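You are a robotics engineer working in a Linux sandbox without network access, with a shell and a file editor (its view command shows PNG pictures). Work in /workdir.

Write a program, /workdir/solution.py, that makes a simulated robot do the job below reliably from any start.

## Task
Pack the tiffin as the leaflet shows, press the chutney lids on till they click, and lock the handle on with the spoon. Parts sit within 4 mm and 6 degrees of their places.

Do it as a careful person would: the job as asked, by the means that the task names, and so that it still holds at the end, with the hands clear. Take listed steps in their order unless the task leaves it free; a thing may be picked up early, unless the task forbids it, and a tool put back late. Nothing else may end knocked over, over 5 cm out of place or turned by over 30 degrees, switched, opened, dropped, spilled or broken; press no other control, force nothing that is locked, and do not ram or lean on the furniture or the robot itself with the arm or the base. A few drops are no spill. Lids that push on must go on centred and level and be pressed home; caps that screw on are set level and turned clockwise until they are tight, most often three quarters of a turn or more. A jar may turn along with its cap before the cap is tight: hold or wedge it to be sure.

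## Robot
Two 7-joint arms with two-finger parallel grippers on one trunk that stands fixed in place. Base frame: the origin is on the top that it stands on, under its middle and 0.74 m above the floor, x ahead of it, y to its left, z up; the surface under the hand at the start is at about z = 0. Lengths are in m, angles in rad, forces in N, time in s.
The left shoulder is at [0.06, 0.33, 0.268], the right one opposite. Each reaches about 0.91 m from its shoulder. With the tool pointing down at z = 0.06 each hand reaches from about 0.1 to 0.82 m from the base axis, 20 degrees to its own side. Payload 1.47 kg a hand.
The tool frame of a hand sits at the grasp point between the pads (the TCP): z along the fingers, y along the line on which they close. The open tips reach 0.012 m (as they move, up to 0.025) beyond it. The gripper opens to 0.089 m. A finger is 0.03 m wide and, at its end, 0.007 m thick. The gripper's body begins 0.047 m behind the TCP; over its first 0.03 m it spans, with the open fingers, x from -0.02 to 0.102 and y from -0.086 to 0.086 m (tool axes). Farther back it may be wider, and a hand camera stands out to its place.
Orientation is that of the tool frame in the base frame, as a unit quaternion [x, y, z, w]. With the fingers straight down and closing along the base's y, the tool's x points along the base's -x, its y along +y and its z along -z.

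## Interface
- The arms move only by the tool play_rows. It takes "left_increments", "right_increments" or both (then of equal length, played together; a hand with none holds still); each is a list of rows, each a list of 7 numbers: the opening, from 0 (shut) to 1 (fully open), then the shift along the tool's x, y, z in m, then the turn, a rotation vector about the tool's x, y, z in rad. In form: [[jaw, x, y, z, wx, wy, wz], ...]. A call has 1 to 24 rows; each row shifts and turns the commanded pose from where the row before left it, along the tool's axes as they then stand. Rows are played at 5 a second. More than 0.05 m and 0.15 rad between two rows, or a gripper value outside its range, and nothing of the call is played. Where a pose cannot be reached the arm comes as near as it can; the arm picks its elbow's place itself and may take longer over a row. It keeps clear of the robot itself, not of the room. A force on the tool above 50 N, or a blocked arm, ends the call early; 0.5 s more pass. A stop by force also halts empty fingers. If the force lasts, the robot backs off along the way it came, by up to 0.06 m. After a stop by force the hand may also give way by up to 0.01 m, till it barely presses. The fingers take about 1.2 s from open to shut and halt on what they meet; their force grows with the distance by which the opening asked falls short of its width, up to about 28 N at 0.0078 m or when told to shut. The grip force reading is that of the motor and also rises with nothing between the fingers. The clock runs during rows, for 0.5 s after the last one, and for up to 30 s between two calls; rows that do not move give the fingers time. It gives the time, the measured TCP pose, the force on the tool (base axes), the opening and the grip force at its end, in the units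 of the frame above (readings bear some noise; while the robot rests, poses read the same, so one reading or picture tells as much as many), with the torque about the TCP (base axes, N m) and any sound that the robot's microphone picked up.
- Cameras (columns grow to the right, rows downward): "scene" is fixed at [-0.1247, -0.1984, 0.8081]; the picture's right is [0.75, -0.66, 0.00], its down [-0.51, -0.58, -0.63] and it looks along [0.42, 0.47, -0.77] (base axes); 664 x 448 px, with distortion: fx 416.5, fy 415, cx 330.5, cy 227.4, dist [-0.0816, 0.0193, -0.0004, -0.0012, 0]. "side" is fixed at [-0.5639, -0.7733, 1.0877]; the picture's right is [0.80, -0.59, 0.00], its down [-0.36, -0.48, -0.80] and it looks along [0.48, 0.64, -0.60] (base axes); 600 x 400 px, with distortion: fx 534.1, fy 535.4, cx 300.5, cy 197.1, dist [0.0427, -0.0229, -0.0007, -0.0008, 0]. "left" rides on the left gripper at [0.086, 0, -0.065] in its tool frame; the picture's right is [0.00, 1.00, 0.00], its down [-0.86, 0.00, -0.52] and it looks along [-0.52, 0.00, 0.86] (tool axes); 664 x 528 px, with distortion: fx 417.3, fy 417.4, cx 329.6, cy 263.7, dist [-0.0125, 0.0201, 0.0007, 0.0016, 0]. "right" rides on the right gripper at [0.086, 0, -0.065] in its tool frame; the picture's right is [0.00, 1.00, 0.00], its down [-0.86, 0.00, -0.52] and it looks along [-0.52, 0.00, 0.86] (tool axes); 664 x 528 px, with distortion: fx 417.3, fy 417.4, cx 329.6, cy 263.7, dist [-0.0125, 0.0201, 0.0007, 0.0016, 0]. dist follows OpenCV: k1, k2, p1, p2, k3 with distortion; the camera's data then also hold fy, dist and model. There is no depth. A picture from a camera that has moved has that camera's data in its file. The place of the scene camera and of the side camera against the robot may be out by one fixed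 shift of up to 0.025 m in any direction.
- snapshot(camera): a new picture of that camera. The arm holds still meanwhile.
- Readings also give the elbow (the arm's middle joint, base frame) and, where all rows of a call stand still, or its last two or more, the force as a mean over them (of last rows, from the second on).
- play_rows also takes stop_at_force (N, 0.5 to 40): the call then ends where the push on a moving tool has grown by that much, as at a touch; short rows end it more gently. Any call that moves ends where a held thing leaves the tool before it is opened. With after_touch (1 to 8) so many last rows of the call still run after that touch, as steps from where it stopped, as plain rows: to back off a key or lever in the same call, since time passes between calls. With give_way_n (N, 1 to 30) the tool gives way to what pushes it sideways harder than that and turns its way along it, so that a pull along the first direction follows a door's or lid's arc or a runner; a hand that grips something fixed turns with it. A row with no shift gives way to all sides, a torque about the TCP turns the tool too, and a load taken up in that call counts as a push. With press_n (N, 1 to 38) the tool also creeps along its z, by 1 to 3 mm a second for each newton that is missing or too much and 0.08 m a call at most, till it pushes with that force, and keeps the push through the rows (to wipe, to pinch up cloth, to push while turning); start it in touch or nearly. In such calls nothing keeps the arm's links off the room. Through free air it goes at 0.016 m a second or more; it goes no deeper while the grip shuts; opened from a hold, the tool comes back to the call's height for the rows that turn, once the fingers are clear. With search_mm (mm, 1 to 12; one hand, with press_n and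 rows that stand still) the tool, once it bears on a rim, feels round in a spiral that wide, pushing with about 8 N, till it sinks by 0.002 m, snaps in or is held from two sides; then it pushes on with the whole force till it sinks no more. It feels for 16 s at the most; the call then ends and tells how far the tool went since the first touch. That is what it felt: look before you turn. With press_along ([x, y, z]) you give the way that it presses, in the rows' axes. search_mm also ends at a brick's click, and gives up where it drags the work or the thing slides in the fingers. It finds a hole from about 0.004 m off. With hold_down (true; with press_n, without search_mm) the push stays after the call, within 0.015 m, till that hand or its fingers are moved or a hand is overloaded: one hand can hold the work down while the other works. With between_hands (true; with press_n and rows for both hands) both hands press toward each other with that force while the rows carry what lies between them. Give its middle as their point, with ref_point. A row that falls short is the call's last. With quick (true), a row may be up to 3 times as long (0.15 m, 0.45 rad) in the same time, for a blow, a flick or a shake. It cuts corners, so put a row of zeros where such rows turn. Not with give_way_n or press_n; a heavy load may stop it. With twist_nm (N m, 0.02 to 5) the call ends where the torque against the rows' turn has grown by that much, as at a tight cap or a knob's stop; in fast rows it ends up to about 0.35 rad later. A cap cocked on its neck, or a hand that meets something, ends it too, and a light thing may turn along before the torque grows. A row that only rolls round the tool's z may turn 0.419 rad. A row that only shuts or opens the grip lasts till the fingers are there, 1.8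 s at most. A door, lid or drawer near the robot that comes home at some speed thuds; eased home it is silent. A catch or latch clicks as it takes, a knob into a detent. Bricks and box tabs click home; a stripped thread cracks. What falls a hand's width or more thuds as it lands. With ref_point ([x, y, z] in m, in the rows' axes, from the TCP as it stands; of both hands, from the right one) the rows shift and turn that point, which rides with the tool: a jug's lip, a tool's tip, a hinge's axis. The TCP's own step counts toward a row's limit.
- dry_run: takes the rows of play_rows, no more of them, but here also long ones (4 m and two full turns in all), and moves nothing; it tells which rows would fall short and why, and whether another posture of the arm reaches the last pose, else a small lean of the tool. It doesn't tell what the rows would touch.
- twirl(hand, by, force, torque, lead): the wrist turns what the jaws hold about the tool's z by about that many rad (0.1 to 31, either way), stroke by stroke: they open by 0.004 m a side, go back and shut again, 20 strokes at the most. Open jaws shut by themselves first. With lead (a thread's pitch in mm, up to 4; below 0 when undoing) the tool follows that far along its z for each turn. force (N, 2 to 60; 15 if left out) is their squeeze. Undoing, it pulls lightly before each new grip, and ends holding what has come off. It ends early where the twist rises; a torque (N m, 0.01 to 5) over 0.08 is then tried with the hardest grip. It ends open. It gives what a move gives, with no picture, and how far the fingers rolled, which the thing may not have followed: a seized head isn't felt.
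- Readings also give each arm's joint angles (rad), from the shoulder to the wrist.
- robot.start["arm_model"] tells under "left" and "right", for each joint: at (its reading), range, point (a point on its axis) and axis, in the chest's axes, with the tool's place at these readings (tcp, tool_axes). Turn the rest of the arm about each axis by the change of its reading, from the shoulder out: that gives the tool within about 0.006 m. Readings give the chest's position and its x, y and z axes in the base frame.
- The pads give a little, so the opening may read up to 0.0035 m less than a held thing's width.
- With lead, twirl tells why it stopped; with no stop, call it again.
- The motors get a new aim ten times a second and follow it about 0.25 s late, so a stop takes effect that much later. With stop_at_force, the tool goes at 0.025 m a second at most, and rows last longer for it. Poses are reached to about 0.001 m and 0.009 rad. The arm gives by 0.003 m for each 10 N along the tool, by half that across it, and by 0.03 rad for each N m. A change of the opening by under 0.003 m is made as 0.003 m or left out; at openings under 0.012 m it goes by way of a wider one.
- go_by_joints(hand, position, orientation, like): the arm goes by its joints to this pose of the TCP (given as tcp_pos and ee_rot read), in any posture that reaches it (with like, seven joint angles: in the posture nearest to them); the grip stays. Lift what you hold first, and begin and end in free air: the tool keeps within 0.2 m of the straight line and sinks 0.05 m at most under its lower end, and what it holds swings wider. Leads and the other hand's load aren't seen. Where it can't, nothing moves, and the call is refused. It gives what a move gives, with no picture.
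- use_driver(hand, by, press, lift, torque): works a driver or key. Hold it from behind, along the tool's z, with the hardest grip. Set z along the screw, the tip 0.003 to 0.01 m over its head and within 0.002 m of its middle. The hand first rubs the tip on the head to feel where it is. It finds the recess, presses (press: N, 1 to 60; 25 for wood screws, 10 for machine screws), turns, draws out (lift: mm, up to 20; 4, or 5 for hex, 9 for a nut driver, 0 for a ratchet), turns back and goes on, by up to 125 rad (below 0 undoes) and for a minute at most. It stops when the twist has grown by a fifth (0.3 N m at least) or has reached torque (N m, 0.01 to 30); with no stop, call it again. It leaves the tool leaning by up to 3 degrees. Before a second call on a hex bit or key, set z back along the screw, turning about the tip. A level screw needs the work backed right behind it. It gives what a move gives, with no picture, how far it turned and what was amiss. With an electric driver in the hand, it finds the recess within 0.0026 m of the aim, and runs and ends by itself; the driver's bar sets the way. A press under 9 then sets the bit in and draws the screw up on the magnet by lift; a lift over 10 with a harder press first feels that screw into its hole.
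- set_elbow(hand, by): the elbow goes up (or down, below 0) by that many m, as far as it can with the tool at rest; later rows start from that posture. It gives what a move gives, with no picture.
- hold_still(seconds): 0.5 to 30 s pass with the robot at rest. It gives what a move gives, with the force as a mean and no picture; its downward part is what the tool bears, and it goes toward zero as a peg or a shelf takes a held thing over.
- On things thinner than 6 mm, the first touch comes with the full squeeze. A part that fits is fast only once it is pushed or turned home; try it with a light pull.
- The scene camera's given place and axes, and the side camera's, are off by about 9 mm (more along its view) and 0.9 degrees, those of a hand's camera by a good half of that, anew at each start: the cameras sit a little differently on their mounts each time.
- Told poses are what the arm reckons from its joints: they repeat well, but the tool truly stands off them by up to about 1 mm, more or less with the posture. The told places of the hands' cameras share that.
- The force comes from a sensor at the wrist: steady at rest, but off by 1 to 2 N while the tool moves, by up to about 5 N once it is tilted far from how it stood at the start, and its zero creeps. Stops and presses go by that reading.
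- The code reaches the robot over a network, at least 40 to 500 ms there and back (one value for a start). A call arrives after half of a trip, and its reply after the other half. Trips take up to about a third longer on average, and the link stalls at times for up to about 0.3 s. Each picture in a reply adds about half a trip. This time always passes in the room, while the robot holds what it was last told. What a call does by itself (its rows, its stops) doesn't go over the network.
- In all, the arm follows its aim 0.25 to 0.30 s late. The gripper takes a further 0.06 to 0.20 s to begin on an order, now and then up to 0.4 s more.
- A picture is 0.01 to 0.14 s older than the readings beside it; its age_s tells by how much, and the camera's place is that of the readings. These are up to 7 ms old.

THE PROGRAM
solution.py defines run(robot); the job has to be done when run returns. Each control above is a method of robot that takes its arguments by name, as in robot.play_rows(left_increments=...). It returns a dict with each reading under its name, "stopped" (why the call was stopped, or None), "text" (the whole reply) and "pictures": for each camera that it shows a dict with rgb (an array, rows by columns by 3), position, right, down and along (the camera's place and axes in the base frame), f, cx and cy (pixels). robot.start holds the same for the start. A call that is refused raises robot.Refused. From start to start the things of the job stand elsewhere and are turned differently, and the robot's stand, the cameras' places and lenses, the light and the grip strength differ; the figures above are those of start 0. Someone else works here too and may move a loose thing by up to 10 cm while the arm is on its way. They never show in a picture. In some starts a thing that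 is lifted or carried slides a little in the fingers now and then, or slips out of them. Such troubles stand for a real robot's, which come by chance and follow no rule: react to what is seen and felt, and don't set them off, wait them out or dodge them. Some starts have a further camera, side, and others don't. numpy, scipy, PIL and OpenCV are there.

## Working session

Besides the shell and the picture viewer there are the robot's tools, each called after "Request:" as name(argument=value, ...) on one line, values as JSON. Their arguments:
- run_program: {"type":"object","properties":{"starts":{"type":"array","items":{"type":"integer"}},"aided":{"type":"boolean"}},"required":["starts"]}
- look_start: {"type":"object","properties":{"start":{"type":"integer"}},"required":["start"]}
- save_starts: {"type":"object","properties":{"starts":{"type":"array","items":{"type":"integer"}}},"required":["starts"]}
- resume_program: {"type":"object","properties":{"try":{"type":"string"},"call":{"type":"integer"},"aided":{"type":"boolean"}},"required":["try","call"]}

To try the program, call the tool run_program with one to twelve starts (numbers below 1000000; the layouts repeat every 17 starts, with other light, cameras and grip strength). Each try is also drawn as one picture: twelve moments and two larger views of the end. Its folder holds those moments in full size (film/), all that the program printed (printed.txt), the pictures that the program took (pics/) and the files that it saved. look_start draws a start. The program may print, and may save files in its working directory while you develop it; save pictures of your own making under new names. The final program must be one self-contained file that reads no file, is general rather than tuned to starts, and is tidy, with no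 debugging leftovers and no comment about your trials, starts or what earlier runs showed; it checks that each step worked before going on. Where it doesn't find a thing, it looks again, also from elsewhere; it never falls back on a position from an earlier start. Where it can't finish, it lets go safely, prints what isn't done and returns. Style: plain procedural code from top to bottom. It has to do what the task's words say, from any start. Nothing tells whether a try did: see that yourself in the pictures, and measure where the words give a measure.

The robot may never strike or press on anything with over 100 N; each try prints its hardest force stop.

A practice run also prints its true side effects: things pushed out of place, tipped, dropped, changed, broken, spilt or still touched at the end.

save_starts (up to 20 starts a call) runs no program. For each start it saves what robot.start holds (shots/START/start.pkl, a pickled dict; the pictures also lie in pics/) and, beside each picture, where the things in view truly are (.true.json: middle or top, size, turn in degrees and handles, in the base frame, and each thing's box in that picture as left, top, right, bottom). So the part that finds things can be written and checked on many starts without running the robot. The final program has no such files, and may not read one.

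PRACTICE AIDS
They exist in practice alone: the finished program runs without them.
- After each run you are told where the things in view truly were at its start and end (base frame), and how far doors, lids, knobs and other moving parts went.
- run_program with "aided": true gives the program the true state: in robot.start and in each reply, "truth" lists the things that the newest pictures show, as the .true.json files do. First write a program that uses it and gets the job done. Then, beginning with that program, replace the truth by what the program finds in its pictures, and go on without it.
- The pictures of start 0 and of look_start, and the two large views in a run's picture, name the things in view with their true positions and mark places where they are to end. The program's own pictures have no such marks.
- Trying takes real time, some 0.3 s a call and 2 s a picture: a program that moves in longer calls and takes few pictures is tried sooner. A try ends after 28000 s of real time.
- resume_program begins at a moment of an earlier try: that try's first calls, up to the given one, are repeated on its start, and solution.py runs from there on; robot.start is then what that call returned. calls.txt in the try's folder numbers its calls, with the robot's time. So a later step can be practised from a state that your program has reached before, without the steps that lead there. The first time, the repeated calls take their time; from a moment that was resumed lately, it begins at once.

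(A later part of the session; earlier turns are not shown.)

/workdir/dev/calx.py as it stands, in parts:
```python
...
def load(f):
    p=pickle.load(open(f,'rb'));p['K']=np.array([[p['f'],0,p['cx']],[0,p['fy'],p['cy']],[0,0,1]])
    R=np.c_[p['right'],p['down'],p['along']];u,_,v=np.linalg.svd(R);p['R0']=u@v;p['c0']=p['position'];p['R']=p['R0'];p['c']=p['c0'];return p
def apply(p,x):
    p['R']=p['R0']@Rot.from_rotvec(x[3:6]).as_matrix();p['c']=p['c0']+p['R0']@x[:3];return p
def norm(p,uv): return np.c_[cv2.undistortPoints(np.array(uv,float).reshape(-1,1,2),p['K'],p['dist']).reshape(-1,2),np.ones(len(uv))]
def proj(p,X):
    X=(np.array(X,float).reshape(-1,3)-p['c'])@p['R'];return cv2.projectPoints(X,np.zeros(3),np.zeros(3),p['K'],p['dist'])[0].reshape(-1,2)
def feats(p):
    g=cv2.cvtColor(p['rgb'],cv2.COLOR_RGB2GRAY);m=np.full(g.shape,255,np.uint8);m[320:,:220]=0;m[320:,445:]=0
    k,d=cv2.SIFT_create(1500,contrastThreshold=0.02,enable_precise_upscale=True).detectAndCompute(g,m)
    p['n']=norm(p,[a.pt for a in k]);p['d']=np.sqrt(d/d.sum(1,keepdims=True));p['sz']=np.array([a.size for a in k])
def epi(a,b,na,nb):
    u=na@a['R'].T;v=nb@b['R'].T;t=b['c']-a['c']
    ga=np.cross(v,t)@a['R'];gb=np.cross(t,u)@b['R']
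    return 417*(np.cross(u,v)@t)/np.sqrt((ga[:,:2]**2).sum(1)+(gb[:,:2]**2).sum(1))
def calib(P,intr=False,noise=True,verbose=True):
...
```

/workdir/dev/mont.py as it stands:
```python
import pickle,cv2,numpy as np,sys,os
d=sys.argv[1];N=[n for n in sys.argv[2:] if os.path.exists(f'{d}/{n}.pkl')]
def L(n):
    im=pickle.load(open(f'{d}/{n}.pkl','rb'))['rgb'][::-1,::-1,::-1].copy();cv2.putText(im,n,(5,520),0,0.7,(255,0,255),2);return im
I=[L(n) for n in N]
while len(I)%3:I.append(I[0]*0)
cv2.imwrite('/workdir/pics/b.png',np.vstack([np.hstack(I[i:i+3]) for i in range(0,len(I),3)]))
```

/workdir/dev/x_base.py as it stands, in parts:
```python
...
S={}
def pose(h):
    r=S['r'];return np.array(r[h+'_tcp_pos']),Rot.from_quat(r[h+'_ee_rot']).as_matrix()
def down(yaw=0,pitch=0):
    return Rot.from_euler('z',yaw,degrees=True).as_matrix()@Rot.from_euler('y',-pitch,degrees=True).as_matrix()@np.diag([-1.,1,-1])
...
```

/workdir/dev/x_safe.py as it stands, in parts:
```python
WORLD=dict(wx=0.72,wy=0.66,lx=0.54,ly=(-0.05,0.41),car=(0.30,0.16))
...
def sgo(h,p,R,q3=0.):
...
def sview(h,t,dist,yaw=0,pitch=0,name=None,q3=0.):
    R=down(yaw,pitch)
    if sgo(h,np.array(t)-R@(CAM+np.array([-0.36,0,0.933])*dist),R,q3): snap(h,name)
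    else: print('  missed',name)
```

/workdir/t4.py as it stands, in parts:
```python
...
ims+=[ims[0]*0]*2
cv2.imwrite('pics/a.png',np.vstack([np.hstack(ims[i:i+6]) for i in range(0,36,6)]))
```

```bash
cd /workdir; cat > dev/x_wrap.py <<'E'
def setup(robot):
    S['r']=robot.start
    def keep(f):
        def g(**k):
            r=f(**k);S['r']={**S['r'],**r};return S['r']
        return g
    class W: pass
    w=W();w.Refused=robot.Refused;w.snapshot=robot.snapshot
    for n in('go_by_joints','play_rows','hold_still'):setattr(w,n,keep(getattr(robot,n)))
    S['robot']=w;return w
def snap(h,name):
    S['robot'].hold_still(seconds=0.5)
    r=S['robot'].snapshot(camera=h)
    p=r['pictures'][h];p['tcp']=pose(h) if h in('left','right') else None;p['truth']=r.get('truth');p['state']={k:v for k,v in S['r'].items() if k not in('pictures','truth')}
    pickle.dump(p,open(name+'.pkl','wb'))
    return r
def rel(h,p):
    t,R=pose(h);Rc=np.c_[p['right'],p['down'],p['along']]
    return (np.r_[R.T@(p['position']-t),Rot.from_matrix(R.T@Rc).as_rotvec()]*1000).round(1)
E
cat dev/x_base.py dev/x_kin.py dev/x_safe.py dev/x_wrap.py > solution.py; cat >> solution.py <<'E'
def run(robot):
    robot=setup(robot)
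    sgo('right',[0.4,-0.4,0.35],down(-60))
    h='left'
    sgo(h,[0.4,0.3,0.35],down(-60))
    for i in range(3):
        r=snap(h,'still');print('still',pose(h)[0],r['pictures'][h]['position'],rel(h,r['pictures'][h]))
    for ax in (0,1,2,5,3):
      for d in [1]*6+[-1]*6:
        row=[1,0,0,0,0,0,0];row[1+ax]=d*(0.0003 if ax<3 else 0.003)
        p0,R0=pose(h)
        robot.play_rows(left_increments=[row]);p1,R1=pose(h)
        print('step',ax,d,(R0.T@(p1-p0)*1000).round(1),(Rot.from_matrix(R0.T@R1).as_rotvec()*1000).round(0))
    print('step',(1000*(pose(h)[0]-[0.4,0.3,0.35])).round(1))
    for j in (0.8,0.6,0.5,0.49,0.48,0.46,0.44,0.4,0.3,0.31,0.32,0.33,0.34,0.2,0.1,0.05,0,0.05,0.1,0.15,0.2,0.4,1):
        r=robot.play_rows(left_increments=[[j,0,0,0,0,0,0]]);w=r['left_grip_width'];t=r['time_s']
        r=robot.hold_still(seconds=0.5);print('jaw',j,t,w,r['left_grip_width'],r['left_grasp_force'])
        if j in(0.8,0.6,0.4,0.2,0,1):snap(h,f'jaw{j}')
    k=0
    for yaw,pitch,d,t in [(-40,0,.5,(.44,.2)),(-40,-20,.33,(.42,.2)),(-90,-20,.5,(.40,.2)),(-90,-10,.35,(.47,.25)),(-135,0,.45,(.44,.15)),(180,-10,.35,(.44,.2)),(135,-20,.5,(.44,.2)),(90,-10,.35,(.48,.2)),(45,-10,.5,(.44,.25)),(45,5,.37,(.5,.25))]:
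        sview(h,[*t,0.0],d,yaw,pitch,f'cal{k}');k+=1
    sgo(h,[0.42,0.2,0.35],down(25))
    for n,(y,z) in dict(s3=(0.165,0.205),s5=(0.0,0.205),s6=(0.325,0.13),s8=(0.165,0.13),s11=(0.3,0.055),sf=(0.19,0.055),sa=(0.03,0.055),s2=(0.25,0.205)).items():
        WORLD['lx']=0.555
        sview(h,[0.55+z*0.45,y,z],0.15,20 if y>0.2 else 0,35 if z>0.15 else 15 if z>0.1 else 5,n)
E
```

```text
(no output)
```

Request:
run_program(starts=[12], aided=true)

```text
start 12: the program ran to its end; ended at 189 s after 173 calls; force stops 0; side effects: none; picture: runs/006_start12/film.png
truly, at the start (base frame, m): tiffin carrier middle [0.304, 0.165, 0.09], turned -91.0 degrees; two-part tiffin tin middle [0.207, 0.36, 0.025], turned 78.0 degrees; two-part tiffin tin middle [0.287, 0.542, 0.025], turned -75.0 degrees; four-part tiffin tin middle [0.492, 0.499, 0.025], turned 89.0 degrees; shallow tiffin cover middle [0.433, 0.331, 0.009], turned -85.0 degrees; carrying handle middle [0.464, 0.109, 0.025], turned 0.0 degrees; locking spoon middle [0.509, -0.081, 0.019], turned -90.0 degrees; cheela roll middle [0.323, -0.006, 0.015], turned -8.0 degrees; cheela roll middle [0.316, -0.066, 0.015], turned -3.0 degrees; laddu middle [0.279, -0.121, 0.019], turned 84.0 degrees; laddu middle [0.272, -0.183, 0.019], turned 154.0 degrees; laddu middle [0.341, -0.128, 0.019], turned -136.0 degrees; laddu middle [0.334, -0.19, 0.019], turned -66.0 degrees; mint chutney pot middle [0.323, 0.299, 0.014], turned -83.0 degrees; tomato chutney pot middle [0.455, -0.023, 0.014], turned 4.0 degrees; chutney pot lid middle [0.585, -0.149, 0.005], turned -102.0 degrees
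truly, at the end (base frame, m): tiffin carrier middle [0.304, 0.165, 0.09], turned -91.0 degrees; two-part tiffin tin middle [0.207, 0.36, 0.025], turned 78.0 degrees; two-part tiffin tin middle [0.287, 0.542, 0.025], turned -75.0 degrees; four-part tiffin tin middle [0.492, 0.499, 0.025], turned 89.0 degrees; shallow tiffin cover middle [0.433, 0.331, 0.009], turned -85.0 degrees; carrying handle middle [0.464, 0.109, 0.025], turned 0.0 degrees; locking spoon middle [0.509, -0.081, 0.019], turned -90.0 degrees; cheela roll middle [0.323, -0.006, 0.015], turned -8.0 degrees; cheela roll middle [0.316, -0.066, 0.015], turned -3.0 degrees; laddu middle [0.279, -0.121, 0.019], turned 84.0 degrees; laddu middle [0.272, -0.183, 0.019], turned 154.0 degrees; laddu middle [0.341, -0.128, 0.019], turned -136.0 degrees; laddu middle [0.334, -0.19, 0.019], turned -66.0 degrees; mint chutney pot middle [0.323, 0.299, 0.014], turned -83.0 degrees; tomato chutney pot middle [0.455, -0.023, 0.014], turned 4.0 degrees; chutney pot lid middle [0.585, -0.149, 0.005], turned -102.0 degrees
6 0.036 0.1
jaw 1 138.3 0.0888 0.0888 0.0
go left 142.6 [ 0.22 -0.51  0.    2.02 -0.    1.63  2.67] [ 0.008 -0.    -0.005 -0.002 -0.002  0.001  0.004] [ 0.  -0.2  0.5] None
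go left 146.1 [ 0.44  0.15  0.    1.8  -0.09  1.53  2.9 ] [-0.042  0.002  0.045 -0.002 -0.006  0.001  0.006] [ 0.2 -0.5 -0.4] None
go left 149.3 [ 0.67 -0.12  0.    1.65 -0.28  1.82  2.2 ] [-0.018  0.001  0.017  0.     0.001  0.001  0.002] [-0.5  0.2 -0. ] None
go left 152.5 [ 0.29 -0.15  0.    2.1  -0.18  1.25  1.93] [ 0.024  0.004 -0.023 -0.002 -0.004  0.004  0.004] [ 0.   0.4 -0.9] None
go left 156.0 [ 0.28 -0.09  0.    1.78 -0.    1.45  1.07] [ 0.073  0.001 -0.07  -0.    -0.003  0.002  0.001] [0.1 0.1 0.2] None
go left 159.5 [ 0.37 -0.4   0.    2.37 -0.07  1.01  0.4 ] [ 0.009 -0.004 -0.007  0.005 -0.006 -0.004  0.007] [-0.6 -0.2 -0.2] None
go left 163.3 [ 0.14 -0.62  0.    2.17  0.21  1.31 -0.67] [ 0.001  0.002  0.002 -0.001 -0.002  0.001  0.005] [ 0.2 -0.2  0.2] None
go left 166.7 [ 0.2  -0.16  0.    2.12  0.19  1.15 -1.44] [ 0.012  0.002 -0.01  -0.003 -0.003 -0.     0.001] [ 0.5 -0.3  0.1] None
go left 170.1 [ 0.16 -0.22  0.    1.74  0.14  1.73 -2.18] [ 0.026 -0.002 -0.019  0.002 -0.009 -0.003  0.003] [0.2 0.4 0.1] None
go left 173.3 [ 0.37 -0.25  0.    2.18 -0.09  1.18 -1.96] [-0.009  0.002  0.007 -0.003  0.006  0.006 -0.007] [-0.2 -0.3  0.1] None
go left 176.3 [ 0.35 -0.32  0.    2.02  0.    1.45 -2.36] [-0.007  0.     0.005 -0.001 -0.002  0.001  0.003] [0.2 0.5 0.1] None
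go left 178.3 [ 0.31  0.02  0.    2.09 -0.4   0.48 -2.53] [-0.002  0.001  0.002 -0.002  0.002  0.004 -0.005] [-0.3  0.1 -0.1] None
go left 181.3 [ 0.6   0.27  0.    1.74 -0.54  0.68 -2.19] [-0.019  0.002  0.021 -0.005 -0.001  0.006 -0.002] [0.5 0.  0.8] None
unsafe left [0.6193 0.3289 0.2107] [ 0.0307  0.1497  0.      1.9875 -0.1389  0.7653 -2.6731] -0.007711950937772782
  missed s6
go left 184.5 [ 0.31  0.22  0.    1.89 -0.11  0.78 -2.76] [-0.044 -0.002  0.047  0.003 -0.01  -0.001  0.004] [-0.5  0.1  0.2] None
unsafe left [0.5986 0.3087 0.1325] [ 0.0503  0.2825  0.      1.9918 -0.0479  0.7875 -2.7098] -0.020901277294767467
  missed s11
unsafe left [0.6001 0.19   0.1325] [ 0.2606  0.337   0.      1.9141 -0.0311  0.8064 -2.8604] -0.021494515052522457
  missed sf
unsafe left [0.6001 0.03   0.1325] [ 0.5203  0.5317  0.      1.6142 -0.0545  0.9206 -2.59  ] -0.02149607135229397
  missed sa
go left 187.7 [ 0.23 -0.    0.    2.08 -0.57  0.61 -2.17] [ 0.064 -0.    -0.066  0.     0.005 -0.003 -0.004] [0.2 0.5 0.3] None
```

```bash
cd /workdir; grep -v '^go' runs/006*/printed.txt | cut -c1-150
```

```text
still [0.3996 0.3003 0.3498] [0.3566 0.376  0.4145] [  86.8    0.1  -65.  -426.1 -426.9 1529.1]
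still [0.3997 0.3003 0.3498] [0.3566 0.376  0.4145] [  86.9   -0.   -65.  -426.1 -426.9 1529.1]
still [0.3997 0.3003 0.3498] [0.3566 0.376  0.4145] [  86.9   -0.   -65.  -426.1 -426.9 1529.1]
step 0 1 [0. 0. 0.] [0. 0. 0.]
step 0 1 [0. 0. 0.] [0. 0. 0.]
step 0 1 [0. 0. 0.] [0. 0. 0.]
step 0 1 [ 1.   0.1 -0.1] [0. 0. 0.]
step 0 1 [-0.1 -0.   0. ] [0. 0. 0.]
step 0 1 [0. 0. 0.] [0. 0. 0.]
step 0 -1 [0. 0. 0.] [0. 0. 0.]
step 0 -1 [0. 0. 0.] [0. 0. 0.]
step 0 -1 [0. 0. 0.] [0. 0. 0.]
step 0 -1 [-1.  -0.3  0.1] [0. 0. 0.]
step 0 -1 [ 0.1 -0.  -0. ] [0. 0. 0.]
step 0 -1 [-0.   0.1  0.1] [0. 0. 0.]
step 1 1 [ 0.  -0.1 -0.1] [0. 0. 0.]
step 1 1 [-0.1  1.3  0.1] [0. 0. 0.]
step 1 1 [0. 0. 0.] [0. 0. 0.]
step 1 1 [0. 0. 0.] [0. 0. 0.]
step 1 1 [-0.1  0.9 -0.2] [0. 0. 0.]
step 1 1 [-0.1 -0.   0. ] [0. 0. 0.]
step 1 -1 [0. 0. 0.] [0. 0. 0.]
step 1 -1 [0. 0. 0.] [0. 0. 0.]
step 1 -1 [-0.1 -1.1  0.3] [0. 0. 0.]
step 1 -1 [ 0.   0.1 -0. ] [0. 0. 0.]
step 1 -1 [0. 0. 0.] [0. 0. 0.]
step 1 -1 [ 0.4 -1.1  0. ] [0. 0. 0.]
step 2 1 [ 0.  -0.1  0. ] [0. 0. 0.]
step 2 1 [0. 0. 0.] [0. 0. 0.]
step 2 1 [-0.   0.1 -0. ] [0. 0. 0.]
step 2 1 [ 0.1 -0.1  1. ] [0. 0. 0.]
step 2 1 [0. 0. 0.] [0. 0. 0.]
step 2 1 [0. 0. 0.] [0. 0. 0.]
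step 2 -1 [-0.   0.1 -0. ] [0. 0. 0.]
step 2 -1 [ 0.  -0.1  0. ] [0. 0. 0.]
step 2 -1 [0. 0. 0.] [0. 0. 0.]
step 2 -1 [-0.2  0.3 -1.1] [0. 0. 0.]
step 2 -1 [0. 0. 0.] [0. 0. 0.]
step 2 -1 [ 0.  -0.1  0. ] [0. 0. 0.]
step 5 1 [0. 0. 0.] [0. 0. 0.]
step 5 1 [-0.   0.1 -0. ] [0. 0. 0.]
step 5 1 [0. 0. 0.] [0. 0. 0.]
step 5 1 [0.1 0.  0.1] [ 0.  0. 10.]
step 5 1 [-0.1 -0.   0. ] [0. 0. 0.]
step 5 1 [0. 0. 0.] [0. 0. 0.]
step 5 -1 [0. 0. 0.] [0. 0. 0.]
step 5 -1 [0. 0. 0.] [0. 0. 0.]
step 5 -1 [0. 0. 0.] [0. 0. 0.]
step 5 -1 [0. 0. 0.] [ -2.   1. -10.]
step 5 -1 [0. 0. 0.] [0. 0. 0.]
step 5 -1 [0. 0. 0.] [0. 0. 0.]
step 3 1 [0. 0. 0.] [0. 0. 0.]
step 3 1 [0. 0. 0.] [0. 0. 0.]
step 3 1 [ 0.1 -0.2 -1.3] [10.  1. -9.]
step 3 1 [0.  0.  0.2] [0. 0. 0.]
step 3 1 [-0.  -0.  -0.1] [0. 0. 0.]
step 3 1 [ 0.   0.1 -0. ] [ 8.  2. -0.]
step 3 -1 [-0.1 -0.   0.1] [0. 0. 0.]
step 3 -1 [-0.1 -0.1  0. ] [-8. -2.  2.]
step 3 -1 [ 0.1 -0.   0. ] [0. 0. 0.]
step 3 -1 [0. 0. 0.] [0. 0. 0.]
step 3 -1 [-0.1 -0.   0.1] [-8. -2. -2.]
step 3 -1 [ 0.1 -0.1 -0.1] [0. 0. 0.]
step [-0.6  0.3  0.7]
jaw 0.8 72.4 0.0708 0.0708 0.0
jaw 0.6 76.5 0.0528 0.0528 0.0
jaw 0.5 80.5 0.044 0.044 0.0
jaw 0.49 82.8 0.044 0.044 0.0
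jaw 0.48 85.0 0.044 0.044 0.1
jaw 0.46 87.8 0.0408 0.0408 0.2
jaw 0.44 90.5 0.038 0.038 0.1
jaw 0.4 93.2 0.0348 0.0348 0.1
jaw 0.3 97.1 0.0268 0.0268 0.0
jaw 0.31 99.3 0.0268 0.0268 0.0
jaw 0.32 101.5 0.0268 0.0268 0.0
jaw 0.33 104.2 0.03 0.03 0.1
jaw 0.34 106.4 0.03 0.03 0.1
jaw 0.2 109.2 0.018 0.018 0.1
jaw 0.1 113.2 0.008 0.008 0.0
jaw 0.05 115.9 0.004 0.004 0.1
jaw 0 118.3 0.0 0.0 22.5
jaw 0.05 122.2 0.004 0.004 0.2
jaw 0.1 124.7 0.008 0.008 0.0
jaw 0.15 127.2 0.0128 0.0128 0.1
jaw 0.2 129.5 0.018 0.018 0.0
jaw 0.4 133.7 0.036 0.036 0.1
jaw 1 138.3 0.0888 0.0888 0.0
unsafe left [0.6193 0.3289 0.2107] [ 0.0307  0.1497  0.      1.9875 -0.1389  0.7653 -2.6731] -0.007711950937772782
  missed s6
unsafe left [0.5986 0.3087 0.1325] [ 0.0503  0.2825  0.      1.9918 -0.0479  0.7875 -2.7098] -0.020901277294767467
  missed s11
unsafe left [0.6001 0.19   0.1325] [ 0.2606  0.337   0.      1.9141 -0.0311  0.8064 -2.8604] -0.021494515052522457
  missed sf
unsafe left [0.6001 0.03   0.1325] [ 0.5203  0.5317  0.      1.6142 -0.0545  0.9206 -2.59  ] -0.02149607135229397
  missed sa
```

```bash
cd /workdir; cat > t8.py <<'E'
import sys;sys.path.insert(0,'dev')
from calx import *
F=sorted(glob.glob('runs/006_start12/cal?.pkl'))
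P=[load(f) for f in F]
for intr,noise in((0,0),(1,0),(0,1),(1,1)):calib(P,intr,noise)
print('from tcp')
for p in P:
    t,R=p['tcp'];print(R.T@(p['c0']-t),Rot.from_matrix(R.T@p['R0']).as_rotvec())
    p['c0']=t+R@[0.0864,0,-0.0648];p['R0']=R@Rot.from_rotvec([-0.426,-0.426,1.5285]).as_matrix()
for intr,noise in((0,0),(0,1)):calib(P,intr,noise)
print('both runs')
P=[load(f) for f in F+sorted(glob.glob('runs/005_start12/cal?.pkl'))]
for intr,noise in((0,0),(1,0)):calib(P,intr,noise)
E
python3 t8.py; python3 dev/mont.py runs/006_start12 s2 s3 s5 s8 jaw0 jaw0.4
```

```text
3646 med 0.1766645469005071 x [ 3.5384 -3.0793  4.1052 -7.841   0.4773  6.3951 -0.0003  0.0013  0.0001] 
  sd [0.0485 0.0749 0.1296 0.1532 0.1424 0.3023 0.01   0.01   0.01  ]
3646 med 0.17172131627495185 x [ 3.5032 -3.0897  3.8992 -7.534  -0.3604  6.383  -0.4273  1.0692  0.3729] 
  sd [0.0492 0.0764 0.1651 0.3515 0.2348 0.3169 0.3571 0.2405 0.4284]
3706 med 0.15647481943805955 x [ 3.8301 -2.7529  3.992  -7.4201 -0.0584  5.6624 -0.0001  0.0007  0.0001] 
  sd [0.169  0.2523 0.6167 0.3582 0.6416 1.4899 0.01   0.01   0.01  ]
  pose sd [0.0744 0.0729 0.1311 0.1664 0.1632 0.1701]
3706 med 0.15375259005157452 x [ 3.6204 -2.8301  3.8632 -7.2284 -0.7384  5.6536 -1.282   1.3069  0.3447] 
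  sd [0.1797 0.2596 0.6453 0.7121 0.6737 1.4959 1.5832 0.38   0.9114]
  pose sd [0.0487 0.0707 0.1144 0.2089 0.169  0.2023]
from tcp
[ 0.0871 -0.     -0.0647] [-0.4246 -0.4289  1.5263]
[ 0.087   0.     -0.0645] [-0.4252 -0.4262  1.5276]
[ 0.0867 -0.0001 -0.0646] [-0.4271 -0.4287  1.5276]
[ 0.0865 -0.0004 -0.0647] [-0.4252 -0.4271  1.5275]
[ 0.0864 -0.0004 -0.0648] [-0.4283 -0.4265  1.5294]
[ 0.0859 -0.     -0.0646] [-0.4275 -0.4264  1.5294]
[ 0.086   0.0002 -0.0651] [-0.4266 -0.4235  1.5287]
[ 0.0859  0.0002 -0.065 ] [-0.4247 -0.4234  1.528 ]
[ 0.0862  0.0005 -0.065 ] [-0.4245 -0.4241  1.5289]
[ 0.0862  0.0006 -0.0646] [-0.4226 -0.4259  1.5288]
3649 med 0.2408446453876354 x [ 3.2756 -2.8895  5.1973 -7.0048  1.254   6.21   -0.0016  0.0013  0.0001] 
  sd [0.0548 0.0832 0.1493 0.1674 0.1609 0.3305 0.01   0.01   0.01  ]
3709 med 0.15839723955204896 x [ 3.9753 -3.0196  5.0401 -7.3412 -0.0954  4.7892 -0.0002  0.0006  0.0002] 
  sd [0.1693 0.2521 0.6158 0.3583 0.647  1.4947 0.01   0.01   0.01  ]
  pose sd [0.1331 0.13   0.0902 0.5045 0.3327 0.3995]
both runs
15973 med 0.19479490304523878 x [ 3.6369 -3.045   4.0624 -7.8502  0.4147  5.9591 -0.0008  0.0056  0.001 ] 
  sd [0.0299 0.0404 0.0819 0.0886 0.0899 0.1784 0.01   0.01   0.01  ]
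15973 med 0.19350901943979462 x [ 3.5848 -3.0255  3.8482 -7.4857 -0.5819  5.9862 -0.3583  1.3005  0.4273] 
  sd [0.0304 0.0425 0.0965 0.172  0.1281 0.179  0.226  0.1215 0.2156]
```

View /workdir/pics/b.png

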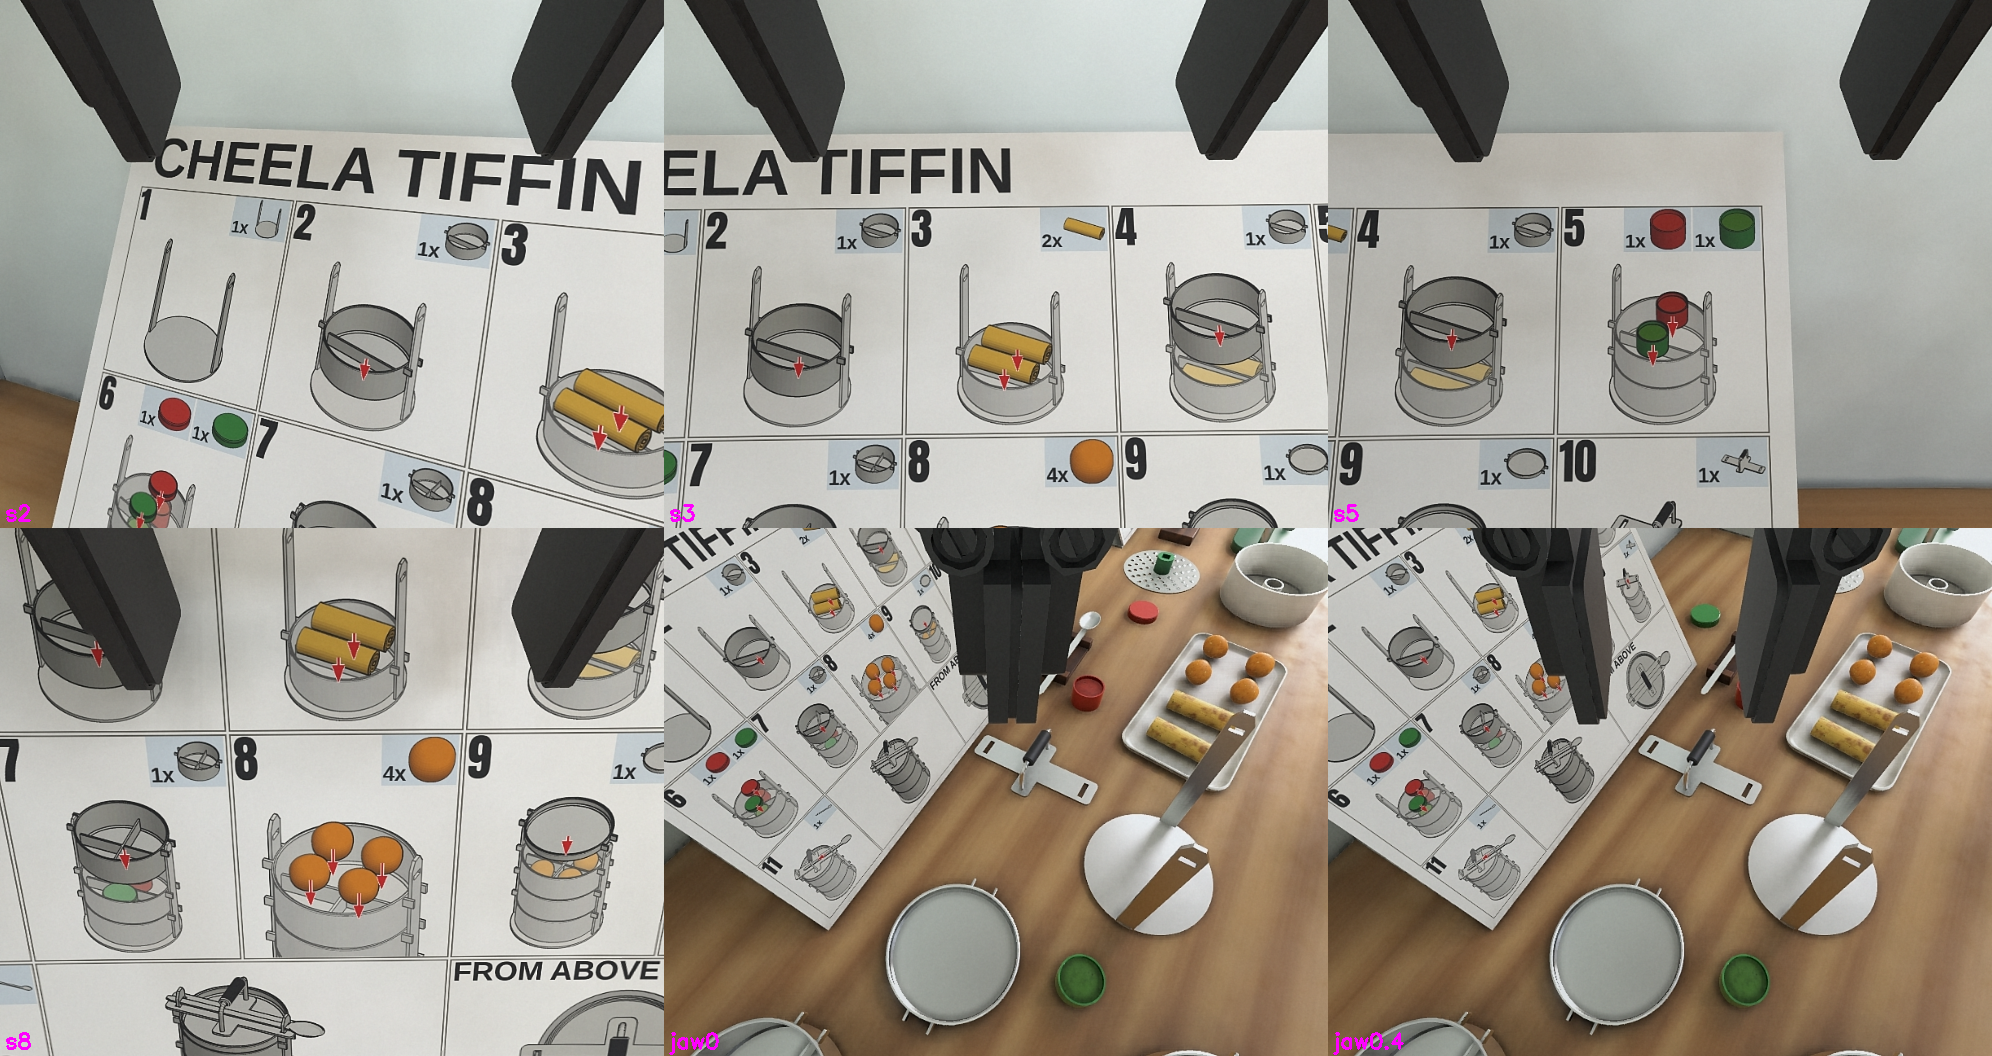

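```bash
cd /workdir; cat > t9.py <<'E'
import sys;sys.path.insert(0,'dev')
from calx import *
X=np.array([3.7,-2.95,4.05,-7.7,0.3,6.0])/1000
P={n:apply(load(f'runs/006_start12/{n}.pkl'),X) for n in('s2','s3','s5','s8')}
for p in P.values():feats(p)
pts=[]
for a,b in(('s3','s5'),('s3','s8'),('s2','s3')):
    a=P[a];b=P[b]
    m=cv2.BFMatcher().knnMatch(a['d'],b['d'],k=2);m=np.array([(x.queryIdx,x.trainIdx) for x,y in m if x.distance<0.75*y.distance])
    m=m[abs(epi(a,b,a['n'][m[:,0]],b['n'][m[:,1]]))<1.5]
    for i,j in m:
        u=a['R']@a['n'][i];v=b['R']@b['n'][j];s=np.linalg.lstsq(np.c_[u,-v],b['c']-a['c'],rcond=None)[0];pts.append(a['c']+u*s[0])
pts=np.array(pts);k=abs(pts[:,0]-0.55-0.45*pts[:,2])<0.02
for t in(0.003,0.001,0.001):
    A=np.c_[np.ones(len(pts)),pts[:,1:]];c=np.linalg.lstsq(A[k],pts[k,0],rcond=None)[0];k=abs(A@c-pts[:,0])<t
print(c,k.sum(),np.degrees(np.arctan(c[2])))
up=np.array([c[2],0,1]);up/=np.linalg.norm(up);rt=-np.array([c[1],1,0])
def rect(p,u,v):
    d=p['R']@norm(p,[(663-u,527-v)])[0];n=np.array([1,-c[1],-c[2]]);o=p['c']+d*(c[0]-n@p['c'])/(n@d)
    gx,gy=np.meshgrid(np.arange(-330,330)*1e-4,np.arange(-350,350)*1e-4)
    uv=proj(p,o+gx[...,None]*rt-gy[...,None]*up).reshape(700,660,2).astype('f4')
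    return cv2.remap(p['rgb'][:,:,::-1],uv,None,cv2.INTER_CUBIC)
im=np.hstack([rect(P['s8'],348,120),rect(P['s5'],335,340),rect(P['s8'],345,360)]);cv2.imwrite('pics/leaf.png',im)
E
python3 t9.py
```

```text
[0.5476 0.0027 0.5534] 131 28.961477470389674
```

View /workdir/pics/leaf.png

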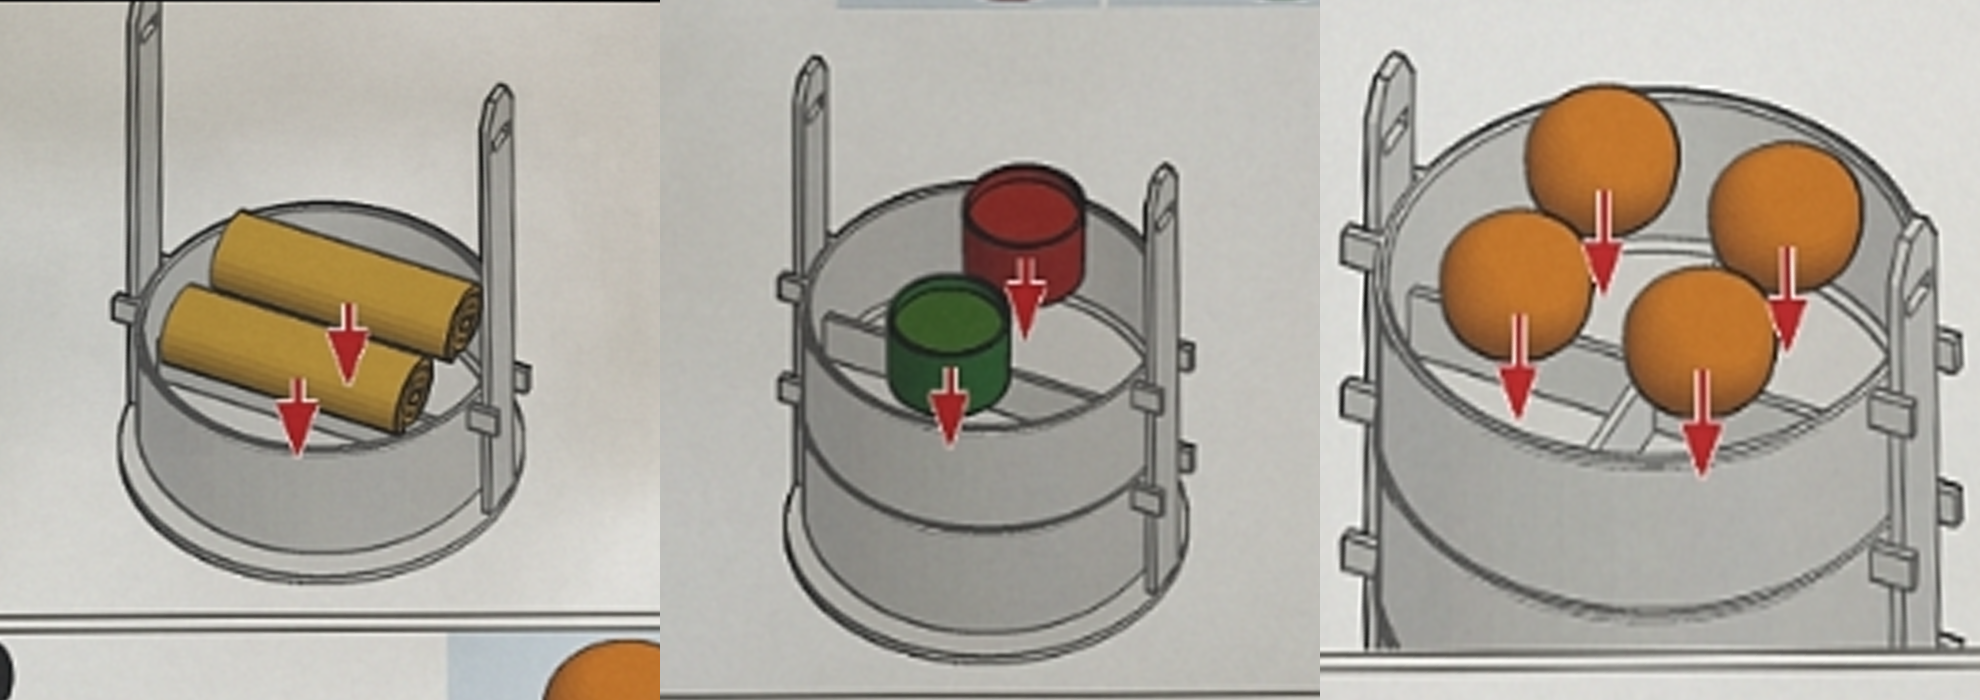

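```bash
cd /workdir; cat > t10.py <<'E'
import sys;sys.path.insert(0,'dev')
from calx import *
D='runs/005_start12/'
P=[load(f) for f in sorted(glob.glob(D+'rcal?.pkl')+glob.glob(D+'sp?.pkl')+[D+'lid0.pkl'])]
X=calib(P,0,0)[:6]
def grid(p,o,ex,ey,xr,yr,s=0.00025,g=0.01,gam=0.6):
    xs=np.arange(xr[0],xr[1],s);ys=np.arange(yr[0],yr[1],s)
    gx,gy=np.meshgrid(xs,ys)
    uv=proj(p,o+gx[...,None]*ex+gy[...,None]*ey).reshape(*gx.shape,2).astype('f4')
    im=cv2.remap(p['rgb'][:,:,::-1],uv,None,cv2.INTER_CUBIC);im=((im/255.)**gam*255).astype('u1');ov=im.copy()
    for v in np.arange(np.ceil(xr[0]/g),xr[1]/g)*g:
        u=int(round((v-xr[0])/s));cv2.line(ov,(u,0),(u,9999),(0,0,255),1)
    for v in np.arange(np.ceil(yr[0]/g),yr[1]/g)*g:
        u=int(round((v-yr[0])/s));cv2.line(ov,(0,u),(9999,u),(0,0,255),1)
    im=cv2.addWeighted(im,0.7,ov,0.3,0)
    for v in np.arange(np.ceil(xr[0]/g),xr[1]/g)*g:cv2.putText(im,f'{v*1000:.0f}',(int((v-xr[0])/s)-10,12),0,0.4,(255,0,0),1)
    for v in np.arange(np.ceil(yr[0]/g),yr[1]/g)*g:cv2.putText(im,f'{v*1000:.0f}',(0,int((v-yr[0])/s)+4),0,0.4,(255,0,0),1)
    return im
out=[]
for n in('0_0','1_0.5','2_1'):
    p=apply(load(D+f'g{n}.pkl'),X);(t,R),w=pickle.load(open(D+f'g{n}.pose','rb'));print(w,R.T@(p['c']-t))
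    out.append(grid(p,t,R[:,0] if n[0]=='0' else R[:,1],R[:,2],(-0.08,0.11) if n[0]=='0' else (-0.095,0.095),(-0.19,0.03),s=0.00029))
cv2.imwrite('pics/a.png',np.hstack(out))
E
python3 t10.py; sed -n '/^def grid/,/return im/p' t10.py > dev/gridf.py
```

```text
4040 med 0.24622490560063126 x [-0.2262 -3.5262 -3.9749  6.2993  1.7722  4.1339  0.0004  0.0003  0.0002] 
  sd [0.0638 0.1026 0.2212 0.2317 0.1976 0.4821 0.01   0.01   0.01  ]
0.0 [ 0.0004  0.2718 -0.0678]
0.0444 [ 0.2717 -0.0013 -0.0687]
0.0888 [-0.2723  0.0004 -0.0688]
```

View /workdir/pics/a.png

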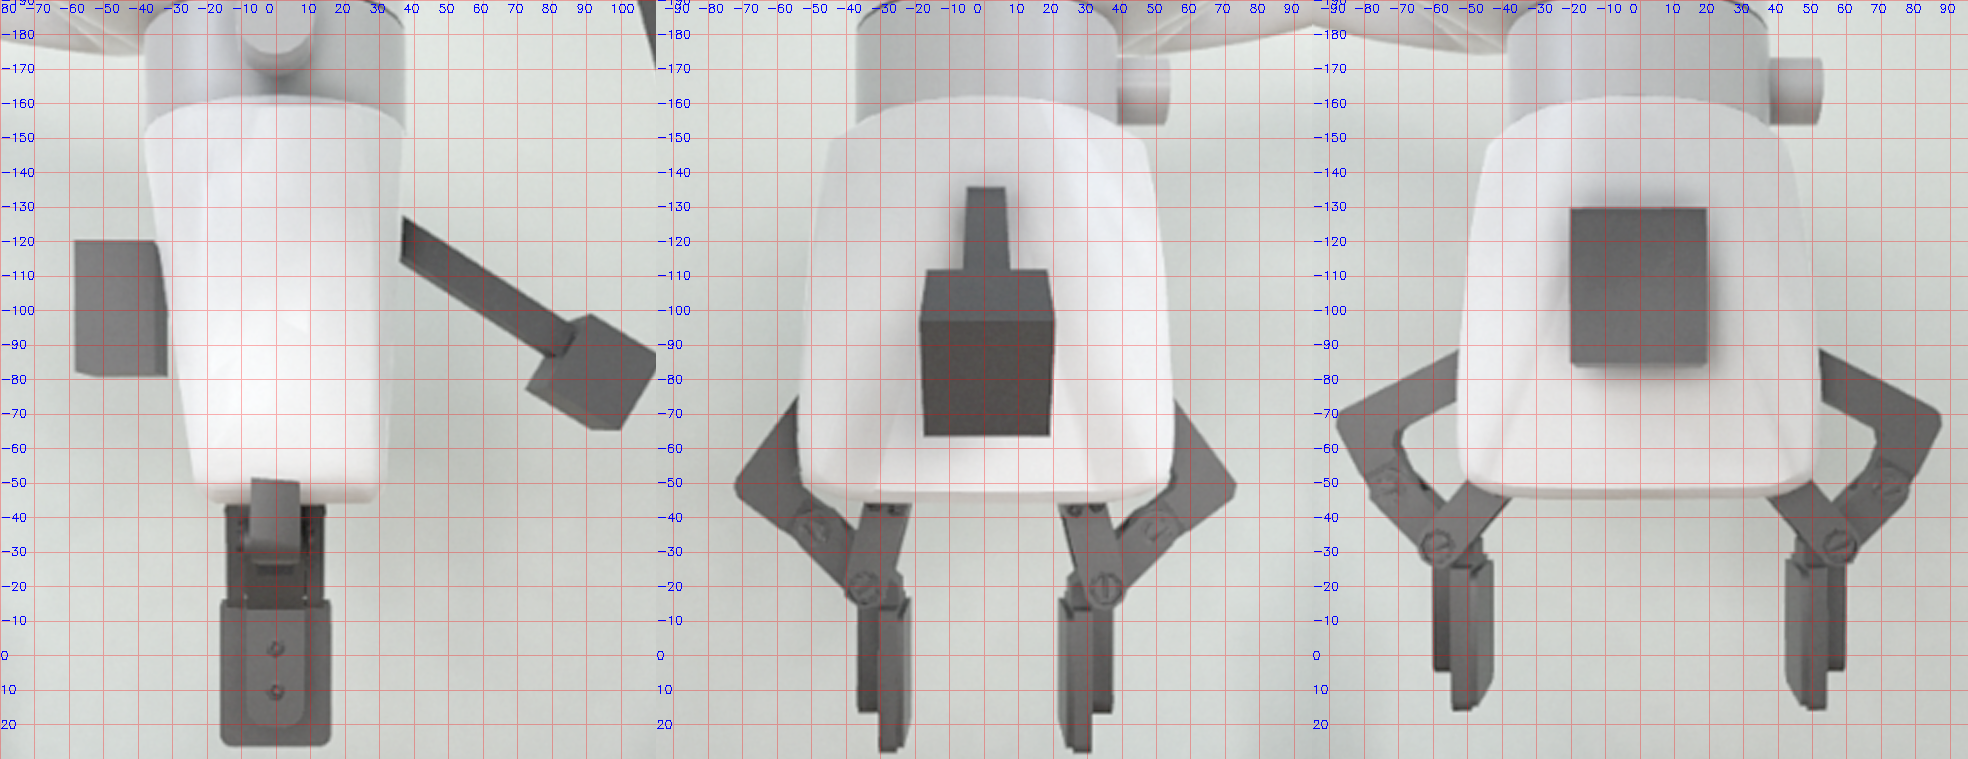

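```bash
cd /workdir; cat > t11.py <<'E'
import sys;sys.path.insert(0,'dev')
from calx import *
exec(open('dev/gridf.py').read())
X=np.array([3.7,-2.95,4.05,-7.7,0.3,6.0])/1000;XR=np.array([-0.2262,-3.5262,-3.9749,6.2993,1.7722,4.1339])/1000
L=lambda n:apply(load(f'runs/005_start12/{n}.pkl'),XR if n[:2] in('sp','li') else X)
def fr(x,y,a):
    a=np.radians(a);return np.array([x,y,0]),np.array([np.cos(a),np.sin(a),0]),np.array([-np.sin(a),np.cos(a),0])
Z=np.array([0,0,1.])
if __name__=='__main__':
  o,ex,ey=fr(.287,.542,-75)
  a=grid(L('tin0'),o+0.05*Z,ex,ey,(-0.074,0.074),(-0.064,0.064),0.00015,0.005,1)
  b=grid(L('tin1'),o+0.001*ey,ex,-Z,(-0.074,0.074),(-0.058,0.006),0.00015,0.005,1)
  o,ex,ey=fr(.492,.499,89)
  c=grid(L('tin4'),o-0.068*ex,ey,-Z,(-0.037,0.037),(-0.058,0.006),0.00015,0.005,1)
  d=grid(L('tin4'),o-0.06*ex,ey,-Z,(-0.037,0.037),(-0.058,0.006),0.00015,0.005,1)
  r=np.vstack([b,np.hstack([c,d])[:,:b.shape[1]]])
  cv2.imwrite('pics/a.png',np.hstack([a,r[:len(a)]]))
  o,ex,ey=fr(.304,.165,-91)
  a=grid(L('car4'),o-0.064*ex,ey,-Z,(-0.015,0.015),(-0.185,-0.15),0.00005,0.002,1)
  b=grid(L('car0'),o+0.179*Z,ey,ex,(-0.015,0.015),(-0.07,0.07),0.0002,0.005,1)
  b2=grid(L('car6'),o+0.009*ey,ex,-Z,(-0.07,-0.055),(-0.185,-0.15),0.00005,0.002,1)
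  o,ex,ey=fr(.464,.109,0)
  c=grid(L('han0'),o+0.0025*Z,ex,ey,(-0.085,0.085),(-0.045,0.045),0.0002,0.005,1)
  d=grid(L('han1'),o+0.043*Z,ey,ex,(-0.085,0.085),(-0.025,0.025),0.0002,0.005,1)
  cv2.imwrite('pics/b.png',np.hstack([a[:700],b[:700],b2[:700],np.vstack([c,d])[:700]]))
E
python3 t11.py
```

```text
(no output)
```

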